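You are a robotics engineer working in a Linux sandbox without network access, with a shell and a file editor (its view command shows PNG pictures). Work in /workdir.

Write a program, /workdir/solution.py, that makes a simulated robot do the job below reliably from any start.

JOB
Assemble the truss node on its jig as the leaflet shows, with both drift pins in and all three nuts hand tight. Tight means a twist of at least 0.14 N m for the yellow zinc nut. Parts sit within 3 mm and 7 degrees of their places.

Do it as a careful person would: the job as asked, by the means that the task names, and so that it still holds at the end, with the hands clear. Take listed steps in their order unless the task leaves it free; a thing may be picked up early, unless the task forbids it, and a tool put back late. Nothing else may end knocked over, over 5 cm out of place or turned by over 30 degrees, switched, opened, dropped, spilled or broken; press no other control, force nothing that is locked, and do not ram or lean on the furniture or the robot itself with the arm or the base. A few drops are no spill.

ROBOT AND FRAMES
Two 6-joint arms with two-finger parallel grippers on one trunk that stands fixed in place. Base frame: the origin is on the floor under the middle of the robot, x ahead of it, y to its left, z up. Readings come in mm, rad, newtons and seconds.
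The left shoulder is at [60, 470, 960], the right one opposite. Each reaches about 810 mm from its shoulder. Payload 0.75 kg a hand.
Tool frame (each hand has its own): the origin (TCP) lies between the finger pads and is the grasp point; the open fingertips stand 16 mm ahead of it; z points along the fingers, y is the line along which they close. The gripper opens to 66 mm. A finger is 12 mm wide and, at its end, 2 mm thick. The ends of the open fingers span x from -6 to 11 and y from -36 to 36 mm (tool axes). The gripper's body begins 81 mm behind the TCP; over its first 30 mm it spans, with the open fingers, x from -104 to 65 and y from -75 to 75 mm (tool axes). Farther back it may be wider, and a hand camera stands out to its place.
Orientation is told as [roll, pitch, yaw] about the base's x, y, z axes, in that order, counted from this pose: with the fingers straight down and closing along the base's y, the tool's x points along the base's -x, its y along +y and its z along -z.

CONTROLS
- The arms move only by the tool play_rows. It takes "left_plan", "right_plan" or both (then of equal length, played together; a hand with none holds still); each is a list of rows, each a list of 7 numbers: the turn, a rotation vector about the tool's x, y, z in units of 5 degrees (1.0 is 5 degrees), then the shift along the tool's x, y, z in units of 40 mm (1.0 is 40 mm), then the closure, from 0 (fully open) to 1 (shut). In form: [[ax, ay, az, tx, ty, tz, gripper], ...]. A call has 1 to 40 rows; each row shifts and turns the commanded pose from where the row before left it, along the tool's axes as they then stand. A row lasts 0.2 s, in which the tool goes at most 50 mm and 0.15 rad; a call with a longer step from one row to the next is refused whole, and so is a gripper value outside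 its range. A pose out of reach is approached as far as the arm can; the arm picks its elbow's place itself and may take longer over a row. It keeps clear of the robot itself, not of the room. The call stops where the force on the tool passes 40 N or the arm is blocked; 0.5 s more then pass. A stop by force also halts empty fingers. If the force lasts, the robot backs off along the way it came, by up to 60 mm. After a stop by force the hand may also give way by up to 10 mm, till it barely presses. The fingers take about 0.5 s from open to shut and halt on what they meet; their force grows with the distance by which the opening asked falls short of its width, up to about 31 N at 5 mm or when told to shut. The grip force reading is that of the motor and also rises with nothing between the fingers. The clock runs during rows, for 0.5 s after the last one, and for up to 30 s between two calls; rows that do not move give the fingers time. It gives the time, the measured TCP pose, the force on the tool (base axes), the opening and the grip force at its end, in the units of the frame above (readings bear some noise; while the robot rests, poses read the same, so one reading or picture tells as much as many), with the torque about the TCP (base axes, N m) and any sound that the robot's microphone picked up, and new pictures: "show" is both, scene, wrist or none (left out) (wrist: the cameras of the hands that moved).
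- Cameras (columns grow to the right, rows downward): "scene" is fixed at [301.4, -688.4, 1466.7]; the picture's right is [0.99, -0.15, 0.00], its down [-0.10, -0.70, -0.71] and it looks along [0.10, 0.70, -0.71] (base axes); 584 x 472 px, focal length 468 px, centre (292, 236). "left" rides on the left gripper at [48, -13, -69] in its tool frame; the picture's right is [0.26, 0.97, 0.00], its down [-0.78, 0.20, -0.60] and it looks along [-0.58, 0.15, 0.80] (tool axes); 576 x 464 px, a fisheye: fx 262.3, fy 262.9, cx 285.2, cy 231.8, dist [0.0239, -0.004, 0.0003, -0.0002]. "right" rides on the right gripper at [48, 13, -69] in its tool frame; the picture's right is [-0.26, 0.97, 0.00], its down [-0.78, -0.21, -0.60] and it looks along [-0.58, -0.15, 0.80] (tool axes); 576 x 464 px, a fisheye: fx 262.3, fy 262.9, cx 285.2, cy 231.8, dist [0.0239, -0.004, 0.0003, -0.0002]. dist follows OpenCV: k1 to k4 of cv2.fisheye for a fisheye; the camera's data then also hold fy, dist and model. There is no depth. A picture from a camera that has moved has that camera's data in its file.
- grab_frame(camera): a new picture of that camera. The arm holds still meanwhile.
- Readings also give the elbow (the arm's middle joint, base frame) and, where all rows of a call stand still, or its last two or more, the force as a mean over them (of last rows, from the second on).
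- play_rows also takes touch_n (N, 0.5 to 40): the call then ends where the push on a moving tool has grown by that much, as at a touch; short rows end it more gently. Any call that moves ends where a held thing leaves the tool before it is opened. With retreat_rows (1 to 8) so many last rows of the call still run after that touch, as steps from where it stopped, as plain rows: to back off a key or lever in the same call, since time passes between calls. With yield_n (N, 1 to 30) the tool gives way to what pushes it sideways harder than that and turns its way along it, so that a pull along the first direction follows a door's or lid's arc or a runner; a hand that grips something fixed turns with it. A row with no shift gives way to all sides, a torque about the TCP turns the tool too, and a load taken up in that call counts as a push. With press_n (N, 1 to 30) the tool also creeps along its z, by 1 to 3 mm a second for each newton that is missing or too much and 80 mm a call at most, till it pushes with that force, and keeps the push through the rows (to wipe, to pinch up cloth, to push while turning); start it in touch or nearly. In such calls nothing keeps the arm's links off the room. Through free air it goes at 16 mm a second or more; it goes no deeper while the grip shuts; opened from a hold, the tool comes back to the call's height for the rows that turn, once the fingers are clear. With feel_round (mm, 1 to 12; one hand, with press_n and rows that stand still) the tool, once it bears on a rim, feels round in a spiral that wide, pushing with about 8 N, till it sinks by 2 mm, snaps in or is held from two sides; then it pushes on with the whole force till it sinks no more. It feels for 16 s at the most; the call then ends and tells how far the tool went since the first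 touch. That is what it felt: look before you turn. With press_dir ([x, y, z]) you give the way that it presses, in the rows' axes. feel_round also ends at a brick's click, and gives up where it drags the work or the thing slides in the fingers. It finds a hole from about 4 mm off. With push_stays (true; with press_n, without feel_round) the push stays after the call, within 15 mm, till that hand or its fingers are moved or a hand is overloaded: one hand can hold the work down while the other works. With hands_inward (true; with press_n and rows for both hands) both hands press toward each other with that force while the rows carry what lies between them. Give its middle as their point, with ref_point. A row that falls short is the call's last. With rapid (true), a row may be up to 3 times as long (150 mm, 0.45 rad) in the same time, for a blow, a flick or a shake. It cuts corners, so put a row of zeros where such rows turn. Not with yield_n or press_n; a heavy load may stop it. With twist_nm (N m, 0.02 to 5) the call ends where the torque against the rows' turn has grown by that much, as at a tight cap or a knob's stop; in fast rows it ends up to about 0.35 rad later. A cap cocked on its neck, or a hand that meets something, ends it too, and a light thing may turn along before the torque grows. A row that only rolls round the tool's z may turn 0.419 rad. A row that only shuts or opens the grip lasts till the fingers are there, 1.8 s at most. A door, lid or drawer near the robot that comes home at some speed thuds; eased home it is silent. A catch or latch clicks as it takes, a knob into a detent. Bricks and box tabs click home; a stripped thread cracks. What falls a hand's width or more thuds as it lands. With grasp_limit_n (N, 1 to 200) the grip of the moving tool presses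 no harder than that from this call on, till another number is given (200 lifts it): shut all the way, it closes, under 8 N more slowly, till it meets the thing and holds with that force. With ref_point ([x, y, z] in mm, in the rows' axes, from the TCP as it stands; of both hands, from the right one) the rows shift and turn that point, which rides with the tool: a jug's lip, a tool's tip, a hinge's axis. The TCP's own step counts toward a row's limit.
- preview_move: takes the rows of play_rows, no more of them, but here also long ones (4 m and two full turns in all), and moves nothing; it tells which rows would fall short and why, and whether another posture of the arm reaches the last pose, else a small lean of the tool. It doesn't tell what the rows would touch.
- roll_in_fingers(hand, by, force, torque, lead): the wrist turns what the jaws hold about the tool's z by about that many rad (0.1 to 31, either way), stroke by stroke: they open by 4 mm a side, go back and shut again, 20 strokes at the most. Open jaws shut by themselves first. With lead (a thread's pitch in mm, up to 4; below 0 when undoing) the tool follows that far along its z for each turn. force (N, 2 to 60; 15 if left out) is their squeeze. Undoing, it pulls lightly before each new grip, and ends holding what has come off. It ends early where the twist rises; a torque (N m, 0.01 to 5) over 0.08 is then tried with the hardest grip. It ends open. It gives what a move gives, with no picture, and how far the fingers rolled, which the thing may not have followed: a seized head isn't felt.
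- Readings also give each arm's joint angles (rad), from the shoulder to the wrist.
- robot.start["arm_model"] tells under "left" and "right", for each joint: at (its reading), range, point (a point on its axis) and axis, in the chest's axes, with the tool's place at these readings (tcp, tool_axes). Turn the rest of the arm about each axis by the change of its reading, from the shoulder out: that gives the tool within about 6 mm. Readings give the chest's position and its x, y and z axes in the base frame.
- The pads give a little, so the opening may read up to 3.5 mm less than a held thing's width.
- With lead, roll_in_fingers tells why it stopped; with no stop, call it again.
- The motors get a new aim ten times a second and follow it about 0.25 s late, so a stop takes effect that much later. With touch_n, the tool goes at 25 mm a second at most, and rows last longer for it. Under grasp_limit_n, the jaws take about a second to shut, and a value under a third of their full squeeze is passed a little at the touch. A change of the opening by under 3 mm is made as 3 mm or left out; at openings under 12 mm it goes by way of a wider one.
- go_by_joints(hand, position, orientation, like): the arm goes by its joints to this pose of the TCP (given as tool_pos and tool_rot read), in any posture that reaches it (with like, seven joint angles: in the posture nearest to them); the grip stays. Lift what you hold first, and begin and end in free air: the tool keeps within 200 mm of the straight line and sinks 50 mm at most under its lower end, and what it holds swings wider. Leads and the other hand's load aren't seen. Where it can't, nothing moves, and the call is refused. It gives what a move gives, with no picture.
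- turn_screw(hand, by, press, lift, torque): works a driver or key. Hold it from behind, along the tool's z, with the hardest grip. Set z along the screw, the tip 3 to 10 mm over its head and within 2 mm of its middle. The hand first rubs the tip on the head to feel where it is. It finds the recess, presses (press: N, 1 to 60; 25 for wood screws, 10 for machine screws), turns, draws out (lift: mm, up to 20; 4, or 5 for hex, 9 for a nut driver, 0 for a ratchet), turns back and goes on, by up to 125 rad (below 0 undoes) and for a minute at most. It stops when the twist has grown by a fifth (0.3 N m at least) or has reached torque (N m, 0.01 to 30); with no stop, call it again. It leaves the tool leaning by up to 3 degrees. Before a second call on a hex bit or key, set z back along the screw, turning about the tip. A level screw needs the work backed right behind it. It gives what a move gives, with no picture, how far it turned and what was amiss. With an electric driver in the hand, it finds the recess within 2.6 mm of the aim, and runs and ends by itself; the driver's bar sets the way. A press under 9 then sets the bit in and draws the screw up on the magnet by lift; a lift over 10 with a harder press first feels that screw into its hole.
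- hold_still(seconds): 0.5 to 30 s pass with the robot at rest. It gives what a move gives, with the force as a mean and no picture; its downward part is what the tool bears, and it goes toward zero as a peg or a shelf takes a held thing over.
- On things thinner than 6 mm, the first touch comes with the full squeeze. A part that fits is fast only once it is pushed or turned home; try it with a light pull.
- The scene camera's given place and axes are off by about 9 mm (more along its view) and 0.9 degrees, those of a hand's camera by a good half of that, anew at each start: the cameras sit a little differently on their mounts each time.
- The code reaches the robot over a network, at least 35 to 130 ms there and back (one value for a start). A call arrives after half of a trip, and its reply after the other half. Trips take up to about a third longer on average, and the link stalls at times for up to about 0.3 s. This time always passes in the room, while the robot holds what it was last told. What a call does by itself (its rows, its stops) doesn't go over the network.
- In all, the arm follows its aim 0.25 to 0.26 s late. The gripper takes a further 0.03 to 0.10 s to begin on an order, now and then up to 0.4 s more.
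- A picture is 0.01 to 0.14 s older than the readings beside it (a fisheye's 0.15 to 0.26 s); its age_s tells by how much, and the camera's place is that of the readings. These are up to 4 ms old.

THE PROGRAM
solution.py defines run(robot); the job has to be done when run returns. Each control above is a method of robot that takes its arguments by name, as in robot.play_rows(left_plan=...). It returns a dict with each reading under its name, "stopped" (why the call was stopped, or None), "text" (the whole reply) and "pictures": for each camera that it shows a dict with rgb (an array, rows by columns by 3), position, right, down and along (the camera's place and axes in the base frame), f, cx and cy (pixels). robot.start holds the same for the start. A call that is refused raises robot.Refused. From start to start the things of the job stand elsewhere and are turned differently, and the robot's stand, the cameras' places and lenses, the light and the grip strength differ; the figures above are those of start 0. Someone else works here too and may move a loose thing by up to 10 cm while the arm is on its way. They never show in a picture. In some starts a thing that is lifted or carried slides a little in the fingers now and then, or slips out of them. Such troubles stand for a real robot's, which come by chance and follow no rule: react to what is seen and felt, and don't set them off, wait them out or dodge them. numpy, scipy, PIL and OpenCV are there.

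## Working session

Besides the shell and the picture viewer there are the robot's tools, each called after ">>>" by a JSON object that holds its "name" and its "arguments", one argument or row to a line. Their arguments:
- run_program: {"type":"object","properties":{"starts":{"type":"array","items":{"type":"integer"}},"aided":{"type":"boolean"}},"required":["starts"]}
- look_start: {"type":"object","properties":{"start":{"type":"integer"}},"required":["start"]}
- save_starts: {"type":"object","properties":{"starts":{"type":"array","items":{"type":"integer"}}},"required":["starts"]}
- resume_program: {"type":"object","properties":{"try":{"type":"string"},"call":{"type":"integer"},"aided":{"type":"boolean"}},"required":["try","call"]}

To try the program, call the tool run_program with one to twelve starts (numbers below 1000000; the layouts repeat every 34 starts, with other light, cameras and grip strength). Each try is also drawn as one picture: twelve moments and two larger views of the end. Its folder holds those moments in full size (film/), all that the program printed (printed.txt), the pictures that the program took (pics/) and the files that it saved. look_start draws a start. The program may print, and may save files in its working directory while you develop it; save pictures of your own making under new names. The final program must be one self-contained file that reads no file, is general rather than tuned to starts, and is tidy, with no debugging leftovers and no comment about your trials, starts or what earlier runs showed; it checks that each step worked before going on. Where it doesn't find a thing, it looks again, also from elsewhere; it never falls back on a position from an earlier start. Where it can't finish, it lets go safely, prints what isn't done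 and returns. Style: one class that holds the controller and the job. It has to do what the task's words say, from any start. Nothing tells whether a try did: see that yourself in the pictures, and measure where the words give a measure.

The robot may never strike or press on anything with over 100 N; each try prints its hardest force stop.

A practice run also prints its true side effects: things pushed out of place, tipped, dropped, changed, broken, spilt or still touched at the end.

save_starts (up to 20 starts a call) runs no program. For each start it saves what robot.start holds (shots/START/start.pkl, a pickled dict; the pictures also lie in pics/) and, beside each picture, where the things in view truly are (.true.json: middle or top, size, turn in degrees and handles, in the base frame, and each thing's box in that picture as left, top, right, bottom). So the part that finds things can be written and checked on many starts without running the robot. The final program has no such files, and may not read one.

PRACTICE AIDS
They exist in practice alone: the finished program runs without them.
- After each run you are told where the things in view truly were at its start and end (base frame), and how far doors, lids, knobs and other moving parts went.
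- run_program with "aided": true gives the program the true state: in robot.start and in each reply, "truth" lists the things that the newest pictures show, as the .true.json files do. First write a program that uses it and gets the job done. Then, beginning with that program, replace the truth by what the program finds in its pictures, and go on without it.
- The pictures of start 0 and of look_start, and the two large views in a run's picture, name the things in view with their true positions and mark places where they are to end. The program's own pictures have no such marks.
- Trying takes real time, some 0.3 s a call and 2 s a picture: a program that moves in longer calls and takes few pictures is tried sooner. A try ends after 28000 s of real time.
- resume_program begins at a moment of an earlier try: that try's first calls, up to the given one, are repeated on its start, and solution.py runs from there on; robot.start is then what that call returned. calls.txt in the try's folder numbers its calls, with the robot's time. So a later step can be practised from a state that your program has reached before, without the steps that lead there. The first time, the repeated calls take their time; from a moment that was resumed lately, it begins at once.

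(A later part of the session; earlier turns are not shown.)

```bash
cd /workdir; python show.py 019_start0 130 -q | grep -v "   jig" | cut -c1-170; python show.py 019_start20 28 29 -q| cut -c1-600;  python show.py 019_start11 28 29 -q| cut -c1-600
```

```text
   inspect drift pin v133 share 0.80 n 50 change [-0.89  0.83 -1.46] at [ 475.63 -296.44  792.38] onjig [ 114.38 -275.92   52.12] yaw -146.7 lean 0.2
   plan drift pin held False right cost 2.42 -> left drift pin [159.1 159.1  54.5] toolz [ 0.27 -0.82 -0.5 ] took 0.3
   held drift pin v139 share 0.90 n 76 change [-0.65 -0.19  1.86] [-1.26  0.83 -0.48] w 11.9
   plan drift pin held True right cost 1.33 -> left drift pin [159.1 159.1  54.5] toolz [ 0.25  0.84 -0.49] took 0.0
   held drift pin v143 share 0.91 n 76 change [ 0.01 -0.34 -0.02] [-1.12  0.07 -0.35] w 11.9
   held drift pin v145 share 0.90 n 76 change [ 0.11 -0.06 -0.07] [-0.27 -0.16 -0.12] w 11.9
   held drift pin v149 share 0.95 n 81 change [ 0.35 -0.06 -0.3 ] [-0.24 -0.42 -0.09] w 11.9
   held drift pin v156 share 0.94 n 81 change [ 0.21  0.   -0.41] [-0.21  0.33 -0.06] w 11.9
   held drift pin v163 share 0.93 n 81 change [ 0.11  0.01 -0.25] [-0.08 -0.23  0.02] w 11.9
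   inspect drift pin v173 share 0.90 n 53 change [ 0.09 -2.73 -3.11] at [521.08 135.79 791.41] onjig [159.2  156.37  51.38] yaw -35.5 lean 0.3
== left drift pin call 173 index 173
   plan drift pin held False left cost 0.01 -> left drift pin [159.1 159.1  54.5] toolz [ 0.28 -0.2  -0.94] took 0.3
   inspect drift pin v179 share 0.95 n 62 change [-0.81  3.19  3.56] at [520.28 138.97 794.96] onjig [158.38 159.55  54.95] yaw -31.9 lean 0.1
   plan drift pin held False left cost 0.01 -> left drift pin [159.1 159.1  54.5] toolz [ 0.29 -0.18 -0.94] took 0.3
   held drift pin v185 share 0.79 n 63 change [ 1.14 -0.37 -1.27] [-0.33 -0.79 -0.63] w 11.9
   plan drift pin held True left cost 0.01 -> left drift pin [159.1 159.1  54.5] toolz [ 0.32 -0.   -0.95] took 0.0
   held drift pin v188 share 0.79 n 64 change [ 0.3 -0.1 -0.3] [-0.2  -0.36 -0.16] w 11.9
   held drift pin v190 share 0.69 n 56 change [-0.05  0.02  0.06] [-0.07  0.05 -0.2 ] w 11.9
   held drift pin v197 share 0.70 n 56 change [-0.27 -0.04 -0.04] [-0.15  2.95  0.04] w 11.9
   held drift pin v202 share 0.69 n 55 change [-0.2  -0.04  0.03] [-0.13  2.44  0.01] w 11.9
   inspect drift pin v210 share 0.97 n 64 change [ 1.31 -0.85  2.64] at [522.31 137.67 797.15] onjig [160.41 158.25  57.14] yaw -30.7 lean 0.3
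== left drift pin call 210 index 210
   plan drift pin held False left cost 0.02 -> left drift pin [159.1 159.1  54.5] toolz [ 0.29 -0.17 -0.94] took 0.3
   inspect drift pin v213 share 0.93 n 63 change [ 0.08 -0.19  0.39] at [522.39 137.48 797.54] onjig [160.48 158.07  57.53] yaw -35.6 lean 0.3
   plan drift pin held False left cost 0.01 -> left drift pin [159.1 159.1  54.5] toolz [ 0.28 -0.2  -0.94] took 0.3
   held drift pin v219 share 0.75 n 60 change [ 0.79 -0.6   0.71] [-1.    3.48  0.21] w 11.9
   plan drift pin held True left cost 0.01 -> left drift pin [159.1 159.1  54.5] toolz [ 0.4  -0.02 -0.92] took 0.0
   held drift pin v222 share 0.79 n 63 change [ 0.68 -0.09  0.28] [-0.17 -0.65 -0.28] w 11.9
   held drift pin v224 share 0.68 n 54 change [-0.08  0.03  0.05] [0.14 0.18 0.12] w 11.9
   inspect drift pin v233 share 0.96 n 64 change [ 1.6  -0.49  2.63] at [522.62 138.01 797.14] onjig [160.7  158.61  57.13] yaw -30.0 lean 0.1
== left drift pin call 233 index 233
   plan drift pin held False left cost 0.02 -> left drift pin [159.1 159.1  54.5] toolz [ 0.3  -0.17 -0.94] took 0.3
   inspect drift pin v236 share 0.95 n 63 change [ 0.05 -0.12  0.36] at [522.67 137.9  797.5 ] onjig [160.75 158.49  57.49] yaw -30.0 lean 0.1
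   plan drift pin held False left cost 0.02 -> left drift pin [159.1 159.1  54.5] toolz [ 0.3  -0.17 -0.94] took 0.2
   held drift pin v242 share 0.79 n 64 change [ 0.95 -0.54  1.12] [-0.44  2.88  0.14] w 11.9
   plan drift pin held True left cost 0.01 -> left drift pin [159.1 159.1  54.5] toolz [ 0.39 -0.01 -0.92] took 0.0
   held drift pin v245 share 0.82 n 66 change [ 0.09 -0.03 -0.06] [-0.1   0.   -0.26] w 11.9
   held drift pin v247 share 0.73 n 59 change [-0.01 -0.    0.01] [0.04 0.04 0.06] w 11.9
   inspect drift pin v255 share 0.94 n 63 change [ 1.03 -0.05  2.3 ] at [522.06 138.45 796.81] onjig [160.13 159.05  56.8 ] yaw -30.1 lean 0.0
== left drift pin call 255 index 255
   plan drift pin held False left cost 0.02 -> left drift pin [159.1 159.1  54.5] toolz [ 0.3  -0.17 -0.94] took 0.3
   inspect drift pin v258 share 0.94 n 63 change [-0.08 -0.05  0.38] at [521.98 138.4  797.19] onjig [160.05 159.    57.18] yaw -30.5 lean 0.1
   plan drift pin held False left cost 0.02 -> left drift pin [159.1 159.1  54.5] toolz [ 0.29 -0.17 -0.94] took 0.3
   held drift pin v266 share 0.82 n 66 change [ 0.89 -0.56  0.96] [-0.75  1.4   0.25] w 11.9
   plan drift pin held True left cost 0.01 -> left drift pin [159.1 159.1  54.5] toolz [ 0.37 -0.02 -0.93] took 0.0
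   held drift pin v269 share 0.83 n 67 change [ 0.06 -0.01 -0.01] [-0.01  0.   -0.2 ] w 11.9
   held drift pin v271 share 0.72 n 58 change [-0.08  0.03 -0.01] [-0.02  0.11 -0.26] w 11.9
   inspect drift pin v279 share 0.94 n 63 change [ 0.65 -0.24  1.82] at [521.69 138.26 796.33] onjig [159.75 158.86  56.32] yaw -29.3 lean 0.0
== right drift pin call 279 index 279
   plan drift pin held False right cost 0.06 -> right drift pin [ 137.89 -137.89   54.5 ] toolz [ 0.17  0.04 -0.98] took 0.3
   inspect drift pin v284 share 0.56 n 38 change [-1.69 -1.45 -1.29] at [ 468.09 -375.87  792.4 ] onjig [ 106.98 -355.36   52.07] yaw 74.7 lean 0.1
   plan drift pin held False right cost 0.06 -> right drift pin [ 137.89 -137.89   54.5 ] toolz [ 0.3  -0.17 -0.94] took 0.3
   inspect drift pin v287 share 0.84 n 56 change [-0.63  0.19  0.75] at [ 467.46 -375.68  793.14] onjig [ 106.35 -355.16   52.82] yaw 79.8 lean 0.1
   plan drift pin held False right cost 0.05 -> right drift pin [ 137.89 -137.89   54.5 ] toolz [ 0.22  0.26 -0.94] took 0.3
   inspect drift pin v290 share 0.86 n 57 change [ 1.57 -0.38  0.02] at [ 469.03 -376.07  793.16] onjig [ 107.92 -355.55   52.83] yaw 77.6 lean 0.2
   plan drift pin held False right cost 0.05 -> right drift pin [ 137.89 -137.89   54.5 ] toolz [ 0.31 -0.16 -0.94] took 0.3
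== right drift pin call 290 index 290
   plan drift pin held False right cost 0.05 -> right drift pin [ 137.89 -137.89   54.5 ] toolz [ 0.31 -0.16 -0.94] took 0.3
   inspect drift pin v293 share 0.85 n 57 change [-0.66  0.53 -0.26] at [ 468.37 -375.53  792.9 ] onjig [ 107.26 -355.02   52.56] yaw 81.8 lean 0.1
   plan drift pin held False right cost 0.05 -> right drift pin [ 137.89 -137.89   54.5 ] toolz [ 0.31 -0.14 -0.94] took 0.3
   held drift pin v299 share 0.69 n 62 change [ 0.34  0.24 -0.88] [-0.08 -1.34  0.53] w 11.9
   plan drift pin held True right cost 0.01 -> right drift pin [ 137.89 -137.89   54.5 ] toolz [-0.09 -0.31 -0.95] took 0.0
   held drift pin v302 share 0.62 n 54 change [-0.12 -0.02  0.18] [-0.13  0.15 -0.39] w 11.9
   held drift pin v304 share 0.52 n 46 change [-0.17 -0.03  0.13] [ 0.18 -0.07  0.32] w 11.9
   inspect drift pin v314 share 0.85 n 53 change [-0.13  0.1   0.02] at [ 499.18 -158.37  794.72] onjig [ 137.75 -137.79   54.52] yaw 130.4 lean 0.0
== middle washer call 314 index 314
   plan washer held False right cost 0.54 -> middle washer [75.   0.  45.5] toolz [ 0.07  0.05 -1.  ] took 0.2
   inspect washer v317 share 0.95 n 55 change [ 0.11 -0.41 -0.91] at [ 394.56 -269.5   759.45] onjig [  33.37 -249.09   19.16] yaw -130.7 lean 0.0
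   plan washer held False right cost 0.54 -> middle washer [75.   0.  45.5] toolz [ 0.07  0.05 -1.  ] took 0.2
   held washer v326 share 0.64 n 33 change [ 0.16 -0.01 -0.73] [-0.25 -1.1   0.08] w 26.7
   plan washer held True right cost 1.51 -> middle washer [75.   0.  45.5] toolz [-0.07  0.02 -1.  ] took 0.0
   held washer v329 share 0.78 n 41 change [-0.01  0.12 -0.39] [ 0.23  0.62 -0.16] w 26.7
   held washer v331 share 0.79 n 42 change [ 0.04  0.05 -0.09] [ 0.15  0.03 -0.16] w 26.7
   inspect washer v341 share 0.94 n 34 change [ 0.93  0.35 -0.48] at [437.67 -19.97 785.19] onjig [75.93  0.36 45.02] yaw -104.5 lean 0.0
== left washer call 341 index 341
   plan washer held False right cost 1.81 -> left washer [67.18 67.18 45.5 ] toolz [ 0.24 -0.24 -0.94] took 0.2
   inspect washer v345 share 0.83 n 48 change [-0.46 -0.61 -0.37] at [ 388.42 -327.48  760.  ] onjig [  27.25 -307.23   19.6 ] yaw -135.5 lean 0.0
   plan washer held False right cost 1.81 -> left washer [67.18 67.18 45.5 ] toolz [ 0.    0.34 -0.94] took 0.1
   inspect washer v349 share 0.88 n 51 change [ 0.62  0.04 -0.59] at [ 389.04 -327.44  759.41] onjig [  27.88 -307.21   18.98] yaw -136.2 lean 0.1
   plan washer held False right cost 1.81 -> left washer [67.18 67.18 45.5 ] toolz [ 0.01  0.34 -0.94] took 0.1
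   held washer v355 share 0.92 n 48 change [ 0.52  0.13 -0.71] [ 0.3  -0.23  0.06] w 26.7
   plan washer held True right cost 6.36 -> None [ 0.  70.  53.5] toolz [-0.24 -0.24 -0.94] took 0.5
   held washer v359 share 0.87 n 45 change [ 0.13 -0.02 -0.13] [-0.1  -0.08 -0.16] w 26.7
   inspect washer v366 share 0.83 n 48 change [2.48 1.54 0.16] at [364.34  51.41 793.82] onjig [ 2.49 71.54 53.66] yaw -165.4 lean 0.0
== left washer call 366 index 366
   plan washer held False left cost 1.23 -> left washer [67.18 67.18 45.5 ] toolz [-0. -0. -1.] took 0.2
   inspect washer v371 share 0.86 n 50 change [ 0.2  -0.21 -0.21] at [364.54  51.2  793.61] onjig [ 2.69 71.34 53.45] yaw -165.4 lean 0.0
   plan washer held False left cost 1.23 -> left washer [67.18 67.18 45.5 ] toolz [ 0. -0. -1.] took 0.2
   held washer v377 share 0.82 n 40 change [0.8 0.1 0.2] [-0.01 -1.19  0.11] w 24.9
   plan washer held True left cost 0.56 -> left washer [67.18 67.18 45.5 ] toolz [ 0.01 -0.02 -1.  ] took 0.0
   held washer v380 share 0.53 n 26 change [ 0.13 -0.05 -0.16] [-0.09 -0.25 -0.02] w 24.9
   held washer v382 share 0.54 n 27 change [ 0.   -0.05 -0.11] [-0.15  0.37 -0.01] w 24.9
   inspect washer v391 share 0.08 n 3 change [ 0.02 -0.02  0.  ] at [429.06  46.84 785.67] onjig [67.18 67.18 45.5 ] yaw -165.0 lean 0.0
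== left washer call 391 index 391
   plan washer held False right cost 1.82 -> left washer [67.18 67.18 45.5 ] toolz [ 0.07  0.33 -0.94] took 0.2
   inspect washer v396 share 0.86 n 50 change [-0.65 -0.73 -1.32] at [ 382.43 -385.24  759.77] onjig [  21.55 -365.01   19.22] yaw 48.8 lean 0.1
   plan washer held False right cost 1.82 -> left washer [67.18 67.18 45.5 ] toolz [ 0.07  0.34 -0.94] took 0.1
   held washer v403 share 0.89 n 46 change [ 0.09  0.1  -0.85] [-0.12  0.13 -0.06] w 26.7
   plan washer held True right cost inf -> left washer [67.18 67.18 45.5 ] toolz [ 0.3   0.17 -0.94] took 0.6
   held washer v407 share 0.48 n 25 change [ 0.13 -0.05 -0.05] [-0.15 -0.31  0.06] w 26.7
   held washer v409 share 0.48 n 25 change [-0.1   0.06 -0.06] [ 0.04  0.53 -0.  ] w 26.7
   inspect washer v418 share 0.14 n 6 change [-0. -0.  0.] at [429.04  46.83 785.71] onjig [67.18 67.18 45.5 ] yaw 45.0 lean 0.1
== left washer call 418 index 418
   parts [('long brace', [476.0, 93.0, 781.0], np.float32(0.98)), ('short brace', [463.0, -123.0, 781.0], np.float32(0.82)), ('washer', [438.0, -20.0, 785.0], np.float32(
   parts [('long brace', [476.0, 93.0, 781.0], np.float32(0.98)), ('short brace', [463.0, -123.0, 781.0], np.float32(0.82)), ('washer', [438.0, -20.0, 785.0], np.float32(
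   parts [('long brace', [476.0, 92.0, 781.0], np.float32(0.98)), ('short brace', [463.0, -123.0, 781.0], np.float32(0.82)), ('washer', [438.0, -20.0, 785.0], np.float32(
== left washer call 450 index 450
   parts [('long brace', [476.0, 92.0, 781.0], np.float32(0.98)), ('short brace', [463.0, -123.0, 781.0], np.float32(0.82)), ('washer', [438.0, -20.0, 785.0], np.float32(
   parts [('long brace', [327.0, 326.0, 765.0], np.float32(0.98)), ('short brace', [414.0, 323.0, 761.0], np.float32(0.7)), ('washer', [483.0, -367.0, 759.0], np.float32(0.91)), ('washer', [477.0, -425.0, 759.0], np.float32(0.91)), ('washer', [490.0, -310.0, 759.0], np.float32(0.86)), ('tube strut', [744.0, 314.0, 757.0], np.float32(0.6)), ('drift pin', [563.0, -416.0, 793.0], np.float32(0.95)), ('drift pin', [572.0, -337.0, 792.0], np.float32(0.86)), ('nut', [620.0, -178.0, 745.0], np.float32(0.62)), ('nut', [498.0, -229.0, 745.0], np.float32(0.71)), ('nut', [374.0, -409.0, 753.0], np.float32
== tube strut call 28 index 28
   plan tube strut held False left cost inf -> tube strut [135.   0.  40.] toolz [-0.81  0.52 -0.28] took 0.3
== tube strut call 28 index 28
   plan tube strut held False left cost inf -> tube strut [135.   0.  40.] toolz [-0.81  0.52 -0.28] took 0.3
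== tube strut call 28 index 28
   plan tube strut held False left cost inf -> tube strut [135.   0.  40.] toolz [-0.81  0.52 -0.28] took 0.3
== tube strut call 28 index 28
   plan tube strut held False left cost inf -> tube strut [135.   0.  40.] toolz [-0.81  0.52 -0.28] took 0.3
== tube strut call 28 index 28
   plan tube strut held False left cost inf -> tube strut [135.   0.  40.] toolz [-0.81  0.52 -0.28] took 0.3
   parts [('long brace', [458.0, 475.0, 765.0], np.float32(0.78)), ('short brace', [543.0, 468.0, 765.0], np.float32(0.92)), ('washer', [540.0, -105.0, 761.0], np.float32(0.88)), ('washer', [542.0, -163.0, 762.0], np.float32(0.89)), ('washer', [543.0, -221.0, 761.0], np.float32(0.92)), ('tube strut', [681.0, 388.0, 757.0], np.float32(0.68)), ('drift pin', [628.0, -121.0, 794.0], np.float32(1.0)), ('drift pin', [627.0, -200.0, 795.0], np.float32(0.99)), ('nut', [369.0, -117.0, 745.0], np.float32(0.74)), ('nut', [332.0, 83.0, 746.0], np.float32(0.78)), ('nut', [626.0, -298.0, 747.0], np.float32(
== tube strut call 28 index 28
   plan tube strut held False left cost inf -> tube strut [135.   0.  40.] toolz [ 0.8  -0.59 -0.1 ] took 0.2
== tube strut call 28 index 28
   plan tube strut held False left cost inf -> tube strut [135.   0.  40.] toolz [ 0.8  -0.59 -0.1 ] took 0.2
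== tube strut call 28 index 28
   plan tube strut held False left cost inf -> tube strut [135.   0.  40.] toolz [ 0.8  -0.59 -0.1 ] took 0.2
== tube strut call 28 index 28
   plan tube strut held False left cost inf -> tube strut [135.   0.  40.] toolz [ 0.8  -0.59 -0.1 ] took 0.2
== tube strut call 28 index 28
   plan tube strut held False left cost inf -> tube strut [135.   0.  40.] toolz [ 0.8  -0.59 -0.1 ] took 0.2
```

```bash
cd /workdir && ls && wc -l geo.py vis.py arm.py things.py job.py dev.py
```

```text
arm.py
base.py
dbg.py
dev.py
geo.py
job.py
kin.py
mk.sh
montage.py
old
pics
plot.py
replay.py
res.sh
runs
shots
show.py
solution.py
src
start0
things.py
tmp
views.py
vis.py
  240 geo.py
  254 vis.py
  125 arm.py
  180 things.py
  671 job.py
   85 dev.py
 1555 total
```

```bash
cd /workdir && cat geo.py && cat things.py
```

```text
"""Assembles the truss node on its jig: tube strut, braces, drift pins, washers and nuts, in that order.

The jig, the parts and the fingers are fitted to the edges in the cameras' pictures. The fits of the jig and the
fingers calibrate the arms as the work goes on. Lengths are in mm, angles in rad; a pose is a 4 x 4 matrix.
"""
from itertools import combinations
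from types import SimpleNamespace as Record

import cv2
import numpy as np
from scipy.linalg import block_diag
from scipy.spatial.transform import Rotation

DEGREE = np.pi / 180


# ---------------------------------------------------------------- poses

def shift(x=0.0, y=0.0, z=0.0):
    at = np.stack(np.broadcast_arrays(x, y, z), -1)
    out = np.tile(np.eye(4), at.shape[:-1] + (1, 1))
    out[..., :3, 3] = at
    return out


def pose(at, axes):
    out = shift(*np.moveaxis(np.asarray(at, float), -1, 0))
    out[..., :3, :3] = axes
    return out


def turn_about(axis, angle):
    out, (i, j) = np.tile(np.eye(4), np.shape(angle) + (1, 1)), ((1, 2), (2, 0), (0, 1))[axis]
    out[..., i, i] = out[..., j, j] = np.cos(angle)
    out[..., j, i], out[..., i, j] = np.sin(angle), -np.sin(angle)
    return out


def rot_x(angle):
    return turn_about(0, angle)


def rot_y(angle):
    return turn_about(1, angle)


def rot_z(angle):
    return turn_about(2, angle)


def turns(count):
    """Equal steps round a full turn."""
    return np.arange(count) * 2 * np.pi / count


def inverse(frame):
    back = np.swapaxes(frame[..., :3, :3], -1, -2)
    return pose(-(back @ frame[..., :3, 3:])[..., 0], back)


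def carry(frame, points):
    """Rows of points, taken from the frame (or from each of a stack of frames) to its parent."""
    return np.asarray(points, float) @ np.swapaxes(frame[..., :3, :3], -1, -2) + frame[..., None, :3, 3]


def place_of(frame):
    return frame[..., :3, 3]


def from_twist(twist):
    """Pose from six numbers: a shift, then a rotation vector."""
    twist = np.array(twist, float)
    return pose(twist[..., :3], Rotation.from_rotvec(twist[..., 3:]).as_matrix())


def to_twist(frame):
    return np.concatenate([place_of(frame), Rotation.from_matrix(frame[..., :3, :3]).as_rotvec()], -1)


def adjoint(frame):
    """Takes a small twist from the frame's own axes to its parent's."""
    out = np.zeros((6, 6))
    out[:3, :3] = out[3:, 3:] = frame[:3, :3]
    out[:3, 3:] = np.cross(frame[:3, 3], frame[:3, :3].T).T
    return out


def spread(mm, degrees):
    """Covariance of a twist from standard deviations along and about the axes."""
    return np.diag(np.r_[np.ones(3) * mm, np.ones(3) * degrees * DEGREE] ** 2)


def length(vectors):
    return np.linalg.norm(vectors, axis=-1)


def unit(vectors):
    return vectors / np.maximum(length(vectors), 1e-12)[..., None]


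def wrap(angle, period=2 * np.pi):
    return (angle + period / 2) % period - period / 2


def ramp(value, low, high):
    """0 at low, 1 at high, straight in between."""
    return np.clip((value - low) / (high - low), 0, 1)


def heading(frame):
    return np.arctan2(frame[..., 1, 0], frame[..., 0, 0])


def lean(frame):
    """Angle between the frame's z and the vertical, whichever way up."""
    return np.arccos(np.minimum(np.abs(frame[..., 2, 2]), 1))


def levelled(frame):
    return shift(*place_of(frame)) @ rot_z(heading(frame))


# ---------------------------------------------------------------- shapes

BLUE, RED, YELLOW, ZINC, GREY, DARK, WOOD = range(7)


def grid(*axes):
    return np.stack(np.meshgrid(*axes), -1).reshape(-1, len(axes)).astype(float)


def ring(outline, z):
    return np.c_[np.asarray(outline, float), np.full(len(outline), float(z))]


def circle(radius, corners=32, centre=(0, 0)):
    return np.c_[np.cos(turns(corners)), np.sin(turns(corners))] * radius + centre


def oblong(x0, x1, y0, y1, bevel=0.0):
    if not bevel:
        return np.array([[x0, y0], [x1, y0], [x1, y1], [x0, y1]], float)
    return np.array([[x0 + bevel, y0], [x1 - bevel, y0], [x1, y0 + bevel], [x1, y1 - bevel],
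                     [x1 - bevel, y1], [x0 + bevel, y1], [x0, y1 - bevel], [x0, y0 + bevel]], float)


def solid(rings, paint, step=3.0, creases=False):
    """Convex solid through stacked rings of corners, with points along its edges to look for."""
    corners = np.array(rings, float)
    ahead = np.roll(corners, -1, axis=1)
    middle = corners.mean((0, 1))
    sides = np.cross(ahead[1:] - corners[:-1], corners[1:] - ahead[:-1])
    caps = np.cross(corners[[0, -1]] - middle, ahead[[0, -1]] - middle).sum(1)[:, None] + 0 * sides[:1]
    normals = unit(np.concatenate([caps[:1], sides, caps[1:]]))
    anchors = np.concatenate([corners[:1], corners[:-1], corners[-1:]])
    normals *= np.sign(((anchors - middle) * normals).sum(-1, keepdims=True))
    planes = np.concatenate([normals, -(normals * anchors).sum(-1, keepdims=True)], -1)
    start, end, face_a, face_b = (np.concatenate([a.reshape(-1, 3), b.reshape(-1, 3)]) for a, b in (
        (corners, corners[:-1]), (ahead, corners[1:]),
        (normals[:-1], normals[1:-1]), (normals[1:], np.roll(normals[1:-1], 1, axis=1))))
    counts = np.maximum(1, np.round(length(end - start) / step)).astype(int)
    edge = np.repeat(np.arange(len(counts)), counts)
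    along = np.concatenate([(np.arange(n) + 0.5) / n for n in counts])[:, None]
    hull = Record(planes=np.vstack([planes[0, :1], planes[1:-1].reshape(-1, 4), planes[-1, :1]]),
                  corners=corners.reshape(-1, 3), paint=paint)
    return Record(points=start[edge] + (end - start)[edge] * along, tangent=unit(end - start)[edge],
                  face_a=face_a[edge], face_b=face_b[edge], paint=np.full(len(edge), paint),
                  crease=((face_a * face_b).sum(1) < 0.8)[edge] & creases, hulls=[hull])


def prism(outline, z0, z1, paint, **options):
    return solid([ring(outline, z0), ring(outline, z1)], paint, **options)


def block(x0, x1, y0, y1, z0, z1, paint=WOOD, **options):
    return prism(oblong(x0, x1, y0, y1), z0, z1, paint, **options)


def bore(radius, z0, z1, paint, centre=(0, 0), corners=24):
    """The two rims of a hole along z."""
    rim = circle(1.0, corners)
    inward = np.tile(ring(-rim, 0), (2, 1))
    face = np.repeat([[0, 0, -1.0], [0, 0, 1.0]], corners, axis=0)
    return Record(points=np.vstack([ring(rim * radius + centre, z0), ring(rim * radius + centre, z1)]),
                  tangent=np.cross(face, inward), face_a=face, face_b=inward,
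                  paint=np.full(2 * corners, paint), crease=np.ones(2 * corners, bool), hulls=[])


def join(*shapes):
    out = Record(hulls=[hull for shape in shapes for hull in shape.hulls])
    for name in ('points', 'tangent', 'face_a', 'face_b', 'paint', 'crease'):
        setattr(out, name, np.concatenate([getattr(shape, name) for shape in shapes]))
    return out


def moved_hulls(hulls, frame):
    back = inverse(frame)
    return [Record(planes=hull.planes @ back, corners=carry(frame, hull.corners), paint=hull.paint) for hull in hulls]


def moved(shape, frame):
    turn = frame[:3, :3].T
    return Record(points=carry(frame, shape.points), tangent=shape.tangent @ turn, face_a=shape.face_a @ turn,
                  face_b=shape.face_b @ turn, paint=shape.paint, crease=shape.crease,
                  hulls=moved_hulls(shape.hulls, frame))


def distance(points, hulls):
    """About how far each point lies outside the hulls; below zero inside."""
    return np.min([(points @ hull.planes[:, :3].T + hull.planes[:, 3]).max(-1) for hull in hulls], 0)


def nearness(points, hulls, far):
    """Like distance, but quick for many points: those further off than far are all given as far."""
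    flat = points.reshape(-1, 3).astype(np.float32)
    out, low, high = np.full(len(flat), far, float), flat.min(0, initial=1e9), flat.max(0, initial=-1e9)
    for hull in hulls:
        box_low, box_high = hull.corners.min(0) - far, hull.corners.max(0) + far
        if (box_low < high).all() and (box_high > low).all():
            near = np.flatnonzero(flat[:, 2] < box_high[2])
            near = near[((flat[near] > box_low) & (flat[near] < box_high)).all(1)]
            out[near] = np.minimum(out[near], distance(flat[near], [hull]))
    return out.reshape(points.shape[:-1])


def hidden(eye, points, hulls, margin=0.0):
    """Which points lie behind one of the hulls, grown by the margin, as seen from the eye."""
    out = np.zeros(len(points), bool)
    for hull in hulls:
        height = hull.planes[:, :3] @ eye + hull.planes[:, 3] - margin
        slope = (points - eye) @ hull.planes[:, :3].T
        cut = -height / np.where(np.abs(slope) < 1e-9, 1e-9, slope)
        enter = np.maximum(np.where(slope < 0, cut, 0).max(1), 0)
        out |= enter < np.minimum(np.where(slope < 0, np.inf, cut).min(1), 1)
    return out


def thinned(points, gap):
    """One of the points from each cell of a grid."""
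    return points[np.unique(np.floor(points / gap), axis=0, return_index=True)[1]]
from arm import *


# ---------------------------------------------------------------- the jig; its origin is under the chord's middle

TABLE = 740.0
PLATE_TOP, GUSSET_TOP, CHORD_TOP, STUD_TOP = 12.0, 36.0, 52.0, 58.5
TUBE_LINE, LEFT_LINE, RIGHT_LINE = rot_z(0.0), rot_z(45 * DEGREE), rot_z(-45 * DEGREE)
STUDS = [TUBE_LINE @ shift(75), LEFT_LINE @ shift(95), RIGHT_LINE @ shift(95)]
SOCKETS = [LEFT_LINE @ shift(225), RIGHT_LINE @ shift(195)]
PITCH = 1.75


def make_jig():
    plate = oblong(-29.6, 224.6, -195, 195)
    pieces = [
        solid([ring(plate, 0), ring(plate, PLATE_TOP - 0.8), ring(plate - 0.8 * np.sign(plate), PLATE_TOP)], BLUE, 5),
        moved(prism(oblong(PLATE_TOP, CHORD_TOP, -24.9, 24.9, 1.7), -180, 180, RED, step=5),
              pose((0, 0, 0), [[0, 1, 0], [0, 0, 1], [1, 0, 0]])),
        prism([(24, -115), (59.7, -115), (101.7, -73), (101.7, 73), (59.7, 115), (24, 115)], 27.7, GUSSET_TOP, RED),
        block(188.3, 205.3, -25.5, 25.5, PLATE_TOP, 22, BLUE, creases=True),
        block(188.3, 205.3, 19.1, 25.5, 22, 40, BLUE, creases=True),
        block(188.3, 205.3, -25.5, -19.1, 22, 40, BLUE, creases=True)]
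    stud = solid([ring(circle(radius, 16), z) for radius, z in ((5.95, GUSSET_TOP), (5.95, 55.5), (5.1, STUD_TOP))],
                 GREY, step=2.5, creases=True)
    pieces += [moved(stud, frame) for frame in STUDS]
    for x, y, _ in place_of(np.array(SOCKETS)):
        pieces += [block(x - 18.8, x + 18.8, y - 18.8, y + 18.8, PLATE_TOP, GUSSET_TOP, BLUE, creases=True),
                   bore(6.75, PLATE_TOP, GUSSET_TOP, BLUE, (x, y))]
    return join(*pieces)


def jig_probe(shape):
    spots = grid(np.arange(-20, 220, 17), np.arange(-187, 190, 22))
    red = distance(ring(spots, 32), shape.hulls[1:3]) < -4
    blue = distance(ring(spots, 32), shape.hulls[1:3]) > 15
    around = thinned(block(-45, 240, -210, 210, 0, 1, step=10).points, 25)
    return make_probe(np.vstack([ring(spots[red], GUSSET_TOP), ring(spots[blue], PLATE_TOP)]),
                      np.repeat([RED, BLUE], [red.sum(), blue.sum()]), around, BLUE)


JIG = Record(shape=make_jig())
JIG.probe = jig_probe(JIG.shape)
JIG_COLOUR = np.array([4.62, 4.73, 4.82])  # the mean of the logarithms of its blue and its red in white light

# The leaflet leans back from its front edge, where its origin is.
LEAFLET = Record(
    shape=solid([ring(oblong(0, 195, -212, 212), 0), ring(oblong(132, 140, -212, 212), 268)], GREY, 20),
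    probe=make_probe(
        [(z / 2, y, z) for z in (5, 20, 60, 130, 200) for y in np.linspace(-204, 204, 9)], GREY,
        [(-10, y, 0) for y in np.linspace(-200, 200, 12)] + [(z / 2, y, z) for y in (-225, 225) for z in (3, 20, 60)],
        GREY),
    seats=[])


# ---------------------------------------------------------------- the parts; z is along a part's hole or a pin

def grip(at, tilt, depth=TIP[2], offset=TIP[0]):
    """The tool's pose when it closes along y on the point at, which lies this far along the fingers."""
    return shift(*at) @ rot_y(tilt) @ DOWN @ shift(-offset, 0, -depth)


def flat_grips(width, bottom, limit, edge=0.0, cost=0.0, base=np.eye(4)):
    """Grips on a flat part with the fingertips' lower corner at the height bottom: pose, width and cost of each.

    In a tilted grip that corner comes nearer to the part's middle by edge.
    """
    grips = []
    for tilt in np.arange(-limit, limit + 1, 5) * DEGREE:
        toward = np.clip(tilt / (10 * DEGREE), -1, 1) * edge
        height = bottom + 5 * np.abs(np.sin(tilt)) - toward * np.sin(tilt)
        grips.append((base @ grip((0, 0, height), tilt, offset=TIP[0] - toward), width, cost + (tilt / 0.5) ** 2))
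    return grips


def make_kind(name, count, paint, shape, holes, mass, twins, variants, stances, grips):
    """A kind of part.

    holes: their places along x. twins: turns that leave the part as it was. variants: turns that its paint alone
    hardly shows. stances: ways it may lie, each with the lowest and highest its middle may be over the table.
    """
    corners = np.vstack([hull.corners for hull in shape.hulls])
    half, random = corners.max(0), np.random.default_rng(0)
    cloud = random.uniform(-half - 7, half + 7, (20000, 3))
    outside = distance(cloud, shape.hulls)
    level = np.abs(cloud[:, 2]) < (2 if holes else np.inf)
    metal = level & (outside < -0.7) & np.all([length(cloud[:, :2] - (x, 0)) > 6.8 for x in holes], axis=0)
    probe = make_probe(cloud[metal][:60], paint, cloud[level & (outside > 3) & (outside < 7)][:60], paint)
    frames, widths, costs = (np.array(column) for column in zip(*grips))
    return Record(name=name, count=count, paint=paint, shape=shape, mass=mass, twins=twins, variants=variants,
                  holes=holes, stances=stances, grips=Record(frames=frames, widths=widths, costs=costs), half=half, probe=probe,
                  area=4 * np.sort(half)[1:].prod(), points=thinned(np.vstack([corners, shape.points]), 5))


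def either_way_up(frames):
    return np.concatenate([frames, rot_x(np.pi) @ frames])


def make_tube():
    tab = prism([(-80, -17), (-77, -19.9), (-3, -19.9), (-3, 19.9), (-77, 19.9), (-80, 17)], -3.9, 3.9, RED,
                creases=True)
    pipe = moved(prism(circle(16.85, 40), -20, 80, RED, creases=True), rot_y(np.pi / 2))
    grips = [(shift(10) @ rot_x(roll) @ rot_z(flip) @ grip((0, 0, 0), tilt, 6, 2.5), 33.7,
              (tilt / 0.6) ** 2 + roll ** 2)
             for roll in np.arange(-60, 61, 10) * DEGREE for tilt in np.arange(-40, 41, 10) * DEGREE
             for flip in (0, np.pi)]
    variants = (rot_z(turns(2))[:, None] @ rot_x(np.array([0, -35, 35]) * DEGREE)).reshape(-1, 4, 4)
    return make_kind('tube strut', 1, RED, join(tab, pipe, bore(6.75, -3.9, 3.9, RED, (-60, 0))), [-60], 0.42,
                     rot_x(turns(2)), variants, [(rot_x(roll * DEGREE), 15, 50) for roll in (-38, 0, 38)], grips)


def make_brace(name, paint, half, mass):
    holes = [20 - half, half - 20]
    shape = join(prism(oblong(0.2 - half, half - 0.2, -19.8, 19.8, 3), -3.95, 3.95, paint),
                 *(bore(6.85, -3.95, 3.95, paint, (x, 0)) for x in holes))
    return make_kind(name, 1, paint, shape, holes, mass, either_way_up(rot_z(turns(2))), rot_z(turns(1)),
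                     [(np.eye(4), 3, 58)], flat_grips(40, -6.0, 45) + flat_grips(40, -3.2, 45, cost=0.3))


def make_pin():
    shape = solid([ring(circle(radius, 16), z) for radius, z in ((3.9, -42.5), (6.3, -27.5), (6.3, 27.5), (3.9, 42.5))],
                  DARK, step=2)
    end_on = 35 * DEGREE  # at this tilt the hand's camera looks along the pin
    grips = [(grip((0, 0, station), tilt, depth, 2.5), 12.6,
              (tilt + 0.4) ** 2 + 2 * ramp(abs(tilt - end_on), 0.7, 0.2) + (depth > 7) * 0.3 + abs(station - 14) / 100)
             for station in (4, 14, 22) for depth in (7, 13) for tilt in np.arange(-70, 71, 10) * DEGREE]
    return make_kind('drift pin', 2, DARK, shape, [], 0.07, rot_z(turns(24)), rot_z(turns(1)),
                     [(np.eye(4), 52, 55), (rot_y(np.pi / 2), 5, 58)], grips)


def make_washer():
    shape = join(prism(circle(14.05), -1.5, 1.5, GREY), bore(6.4, -1.5, 1.5, GREY))
    return make_kind('washer', 3, GREY, shape, [0], 0.01, either_way_up(rot_z(turns(24))), rot_z(turns(1)),
                     [(np.eye(4), 1, 55)], flat_grips(28, -3.5, 30, 2.5) + flat_grips(28, -1.4, 30, 2.5, 0.5))


def make_nut():
    shape = join(prism(circle(10.95, 6), -4.9, 4.9, ZINC, step=2, creases=True), bore(5.9, -4.9, 4.9, ZINC))
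    grips = flat_grips(19, -3.0, 35, 1.5) + flat_grips(21.9, -3.0, 55, 1.5, 3.0, rot_z(np.pi / 6))
    grips += flat_grips(19, -3.0, 20, 0, 0.7, shift(3.5)) + flat_grips(19, -3.0, 20, 0, 0.7, shift(-3.5))
    return make_kind('nut', 3, ZINC, shape, [0], 0.015, either_way_up(rot_z(turns(6))), rot_z(turns(18)[:3]),
                     [(np.eye(4), 4, 20), (np.eye(4), 20, 64), (rot_x(np.pi / 2), 8, 25)], grips)


TUBE, PIN, WASHER, NUT = make_tube(), make_pin(), make_washer(), make_nut()
LONG_BRACE, SHORT_BRACE = make_brace('long brace', GREY, 85, 0.41), make_brace('short brace', YELLOW, 70, 0.33)
KINDS = [LONG_BRACE, SHORT_BRACE, WASHER, TUBE, PIN, NUT]

# The wooden stands hardly show on the wooden table; they are placed by the parts on their seats.
HOLDER = Record(shape=join(block(-110.5, 114.5, -85, 85, 0, 10), block(54, 114.5, -85, 85, 10, 40),
                           block(-3, 3, -80, 80, 10, 18)),
                seats=[(WASHER, (0, y, 19.5)) for y in (-58, 0, 58)] + [(PIN, (85, y, 52.5)) for y in (-40, 40)])
REST = Record(shape=join(block(-125, 125, -100, 100, 0, 8), block(-122, 41, 40, 50, 8, 21),
                         block(-122, 41, -50, -40, 8, 21), block(53, 122, -45, -35, 8, 21)),
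              seats=[(LONG_BRACE, (-85, 0, 25)), (SHORT_BRACE, (0, 0, 25))])


def make_steps():
    """The leaflet's steps: each part's place on the jig, the stud or socket it meets, and how far down it slides."""
    def step(name, kind, line, along, height, axis, entry):
        return Record(name=name, kind=kind, frame=line @ shift(along, 0, height), axis=place_of(axis), entry=entry)

    steps = [step('tube strut', TUBE, TUBE_LINE, 135, 40, STUDS[0], 22.5),
             step('long brace', LONG_BRACE, LEFT_LINE, 160, 40, STUDS[1], 22.5),
             step('short brace', SHORT_BRACE, RIGHT_LINE, 145, 40, STUDS[2], 22.5)]
    steps += [step(side + ' drift pin', PIN, socket, 0, 54.5, socket, 32) for side, socket in zip(('left', 'right'), SOCKETS)]
    for kind, height, entry in ((WASHER, 45.5, 14.5), (NUT, 52, 11.5)):
        steps += [step(f'{side} {kind.name}', kind, stud, 0, height, stud, entry)
                  for side, stud in zip(('middle', 'left', 'right'), STUDS)]
    return steps


def make_spots(kind):
    """Where a part may be put down for a new grip, on the chord or before it: poses on the jig and their costs."""
    stance = rot_y(np.pi / 2) if kind is PIN else np.eye(4)
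    headings = {'tube strut': np.array([-90, 90]) * DEGREE, 'washer': turns(1), 'nut': turns(12)[:2]}
    rows = [(-68, 0, 0.5)] * (kind.name in headings) + [(0, CHORD_TOP, 0)] * (kind is not TUBE)
    spots = [(shift(x, y, z + np.abs(stance[2, :3]) @ kind.half) @ rot_z(yaw) @ stance, cost + np.sin(yaw) ** 2 * (kind is PIN))
             for x, z, cost in rows for y in np.arange(-150, 151, 20) for yaw in headings.get(kind.name, turns(16))]
    return np.array([frame for frame, _ in spots]), np.array([cost for _, cost in spots])
```

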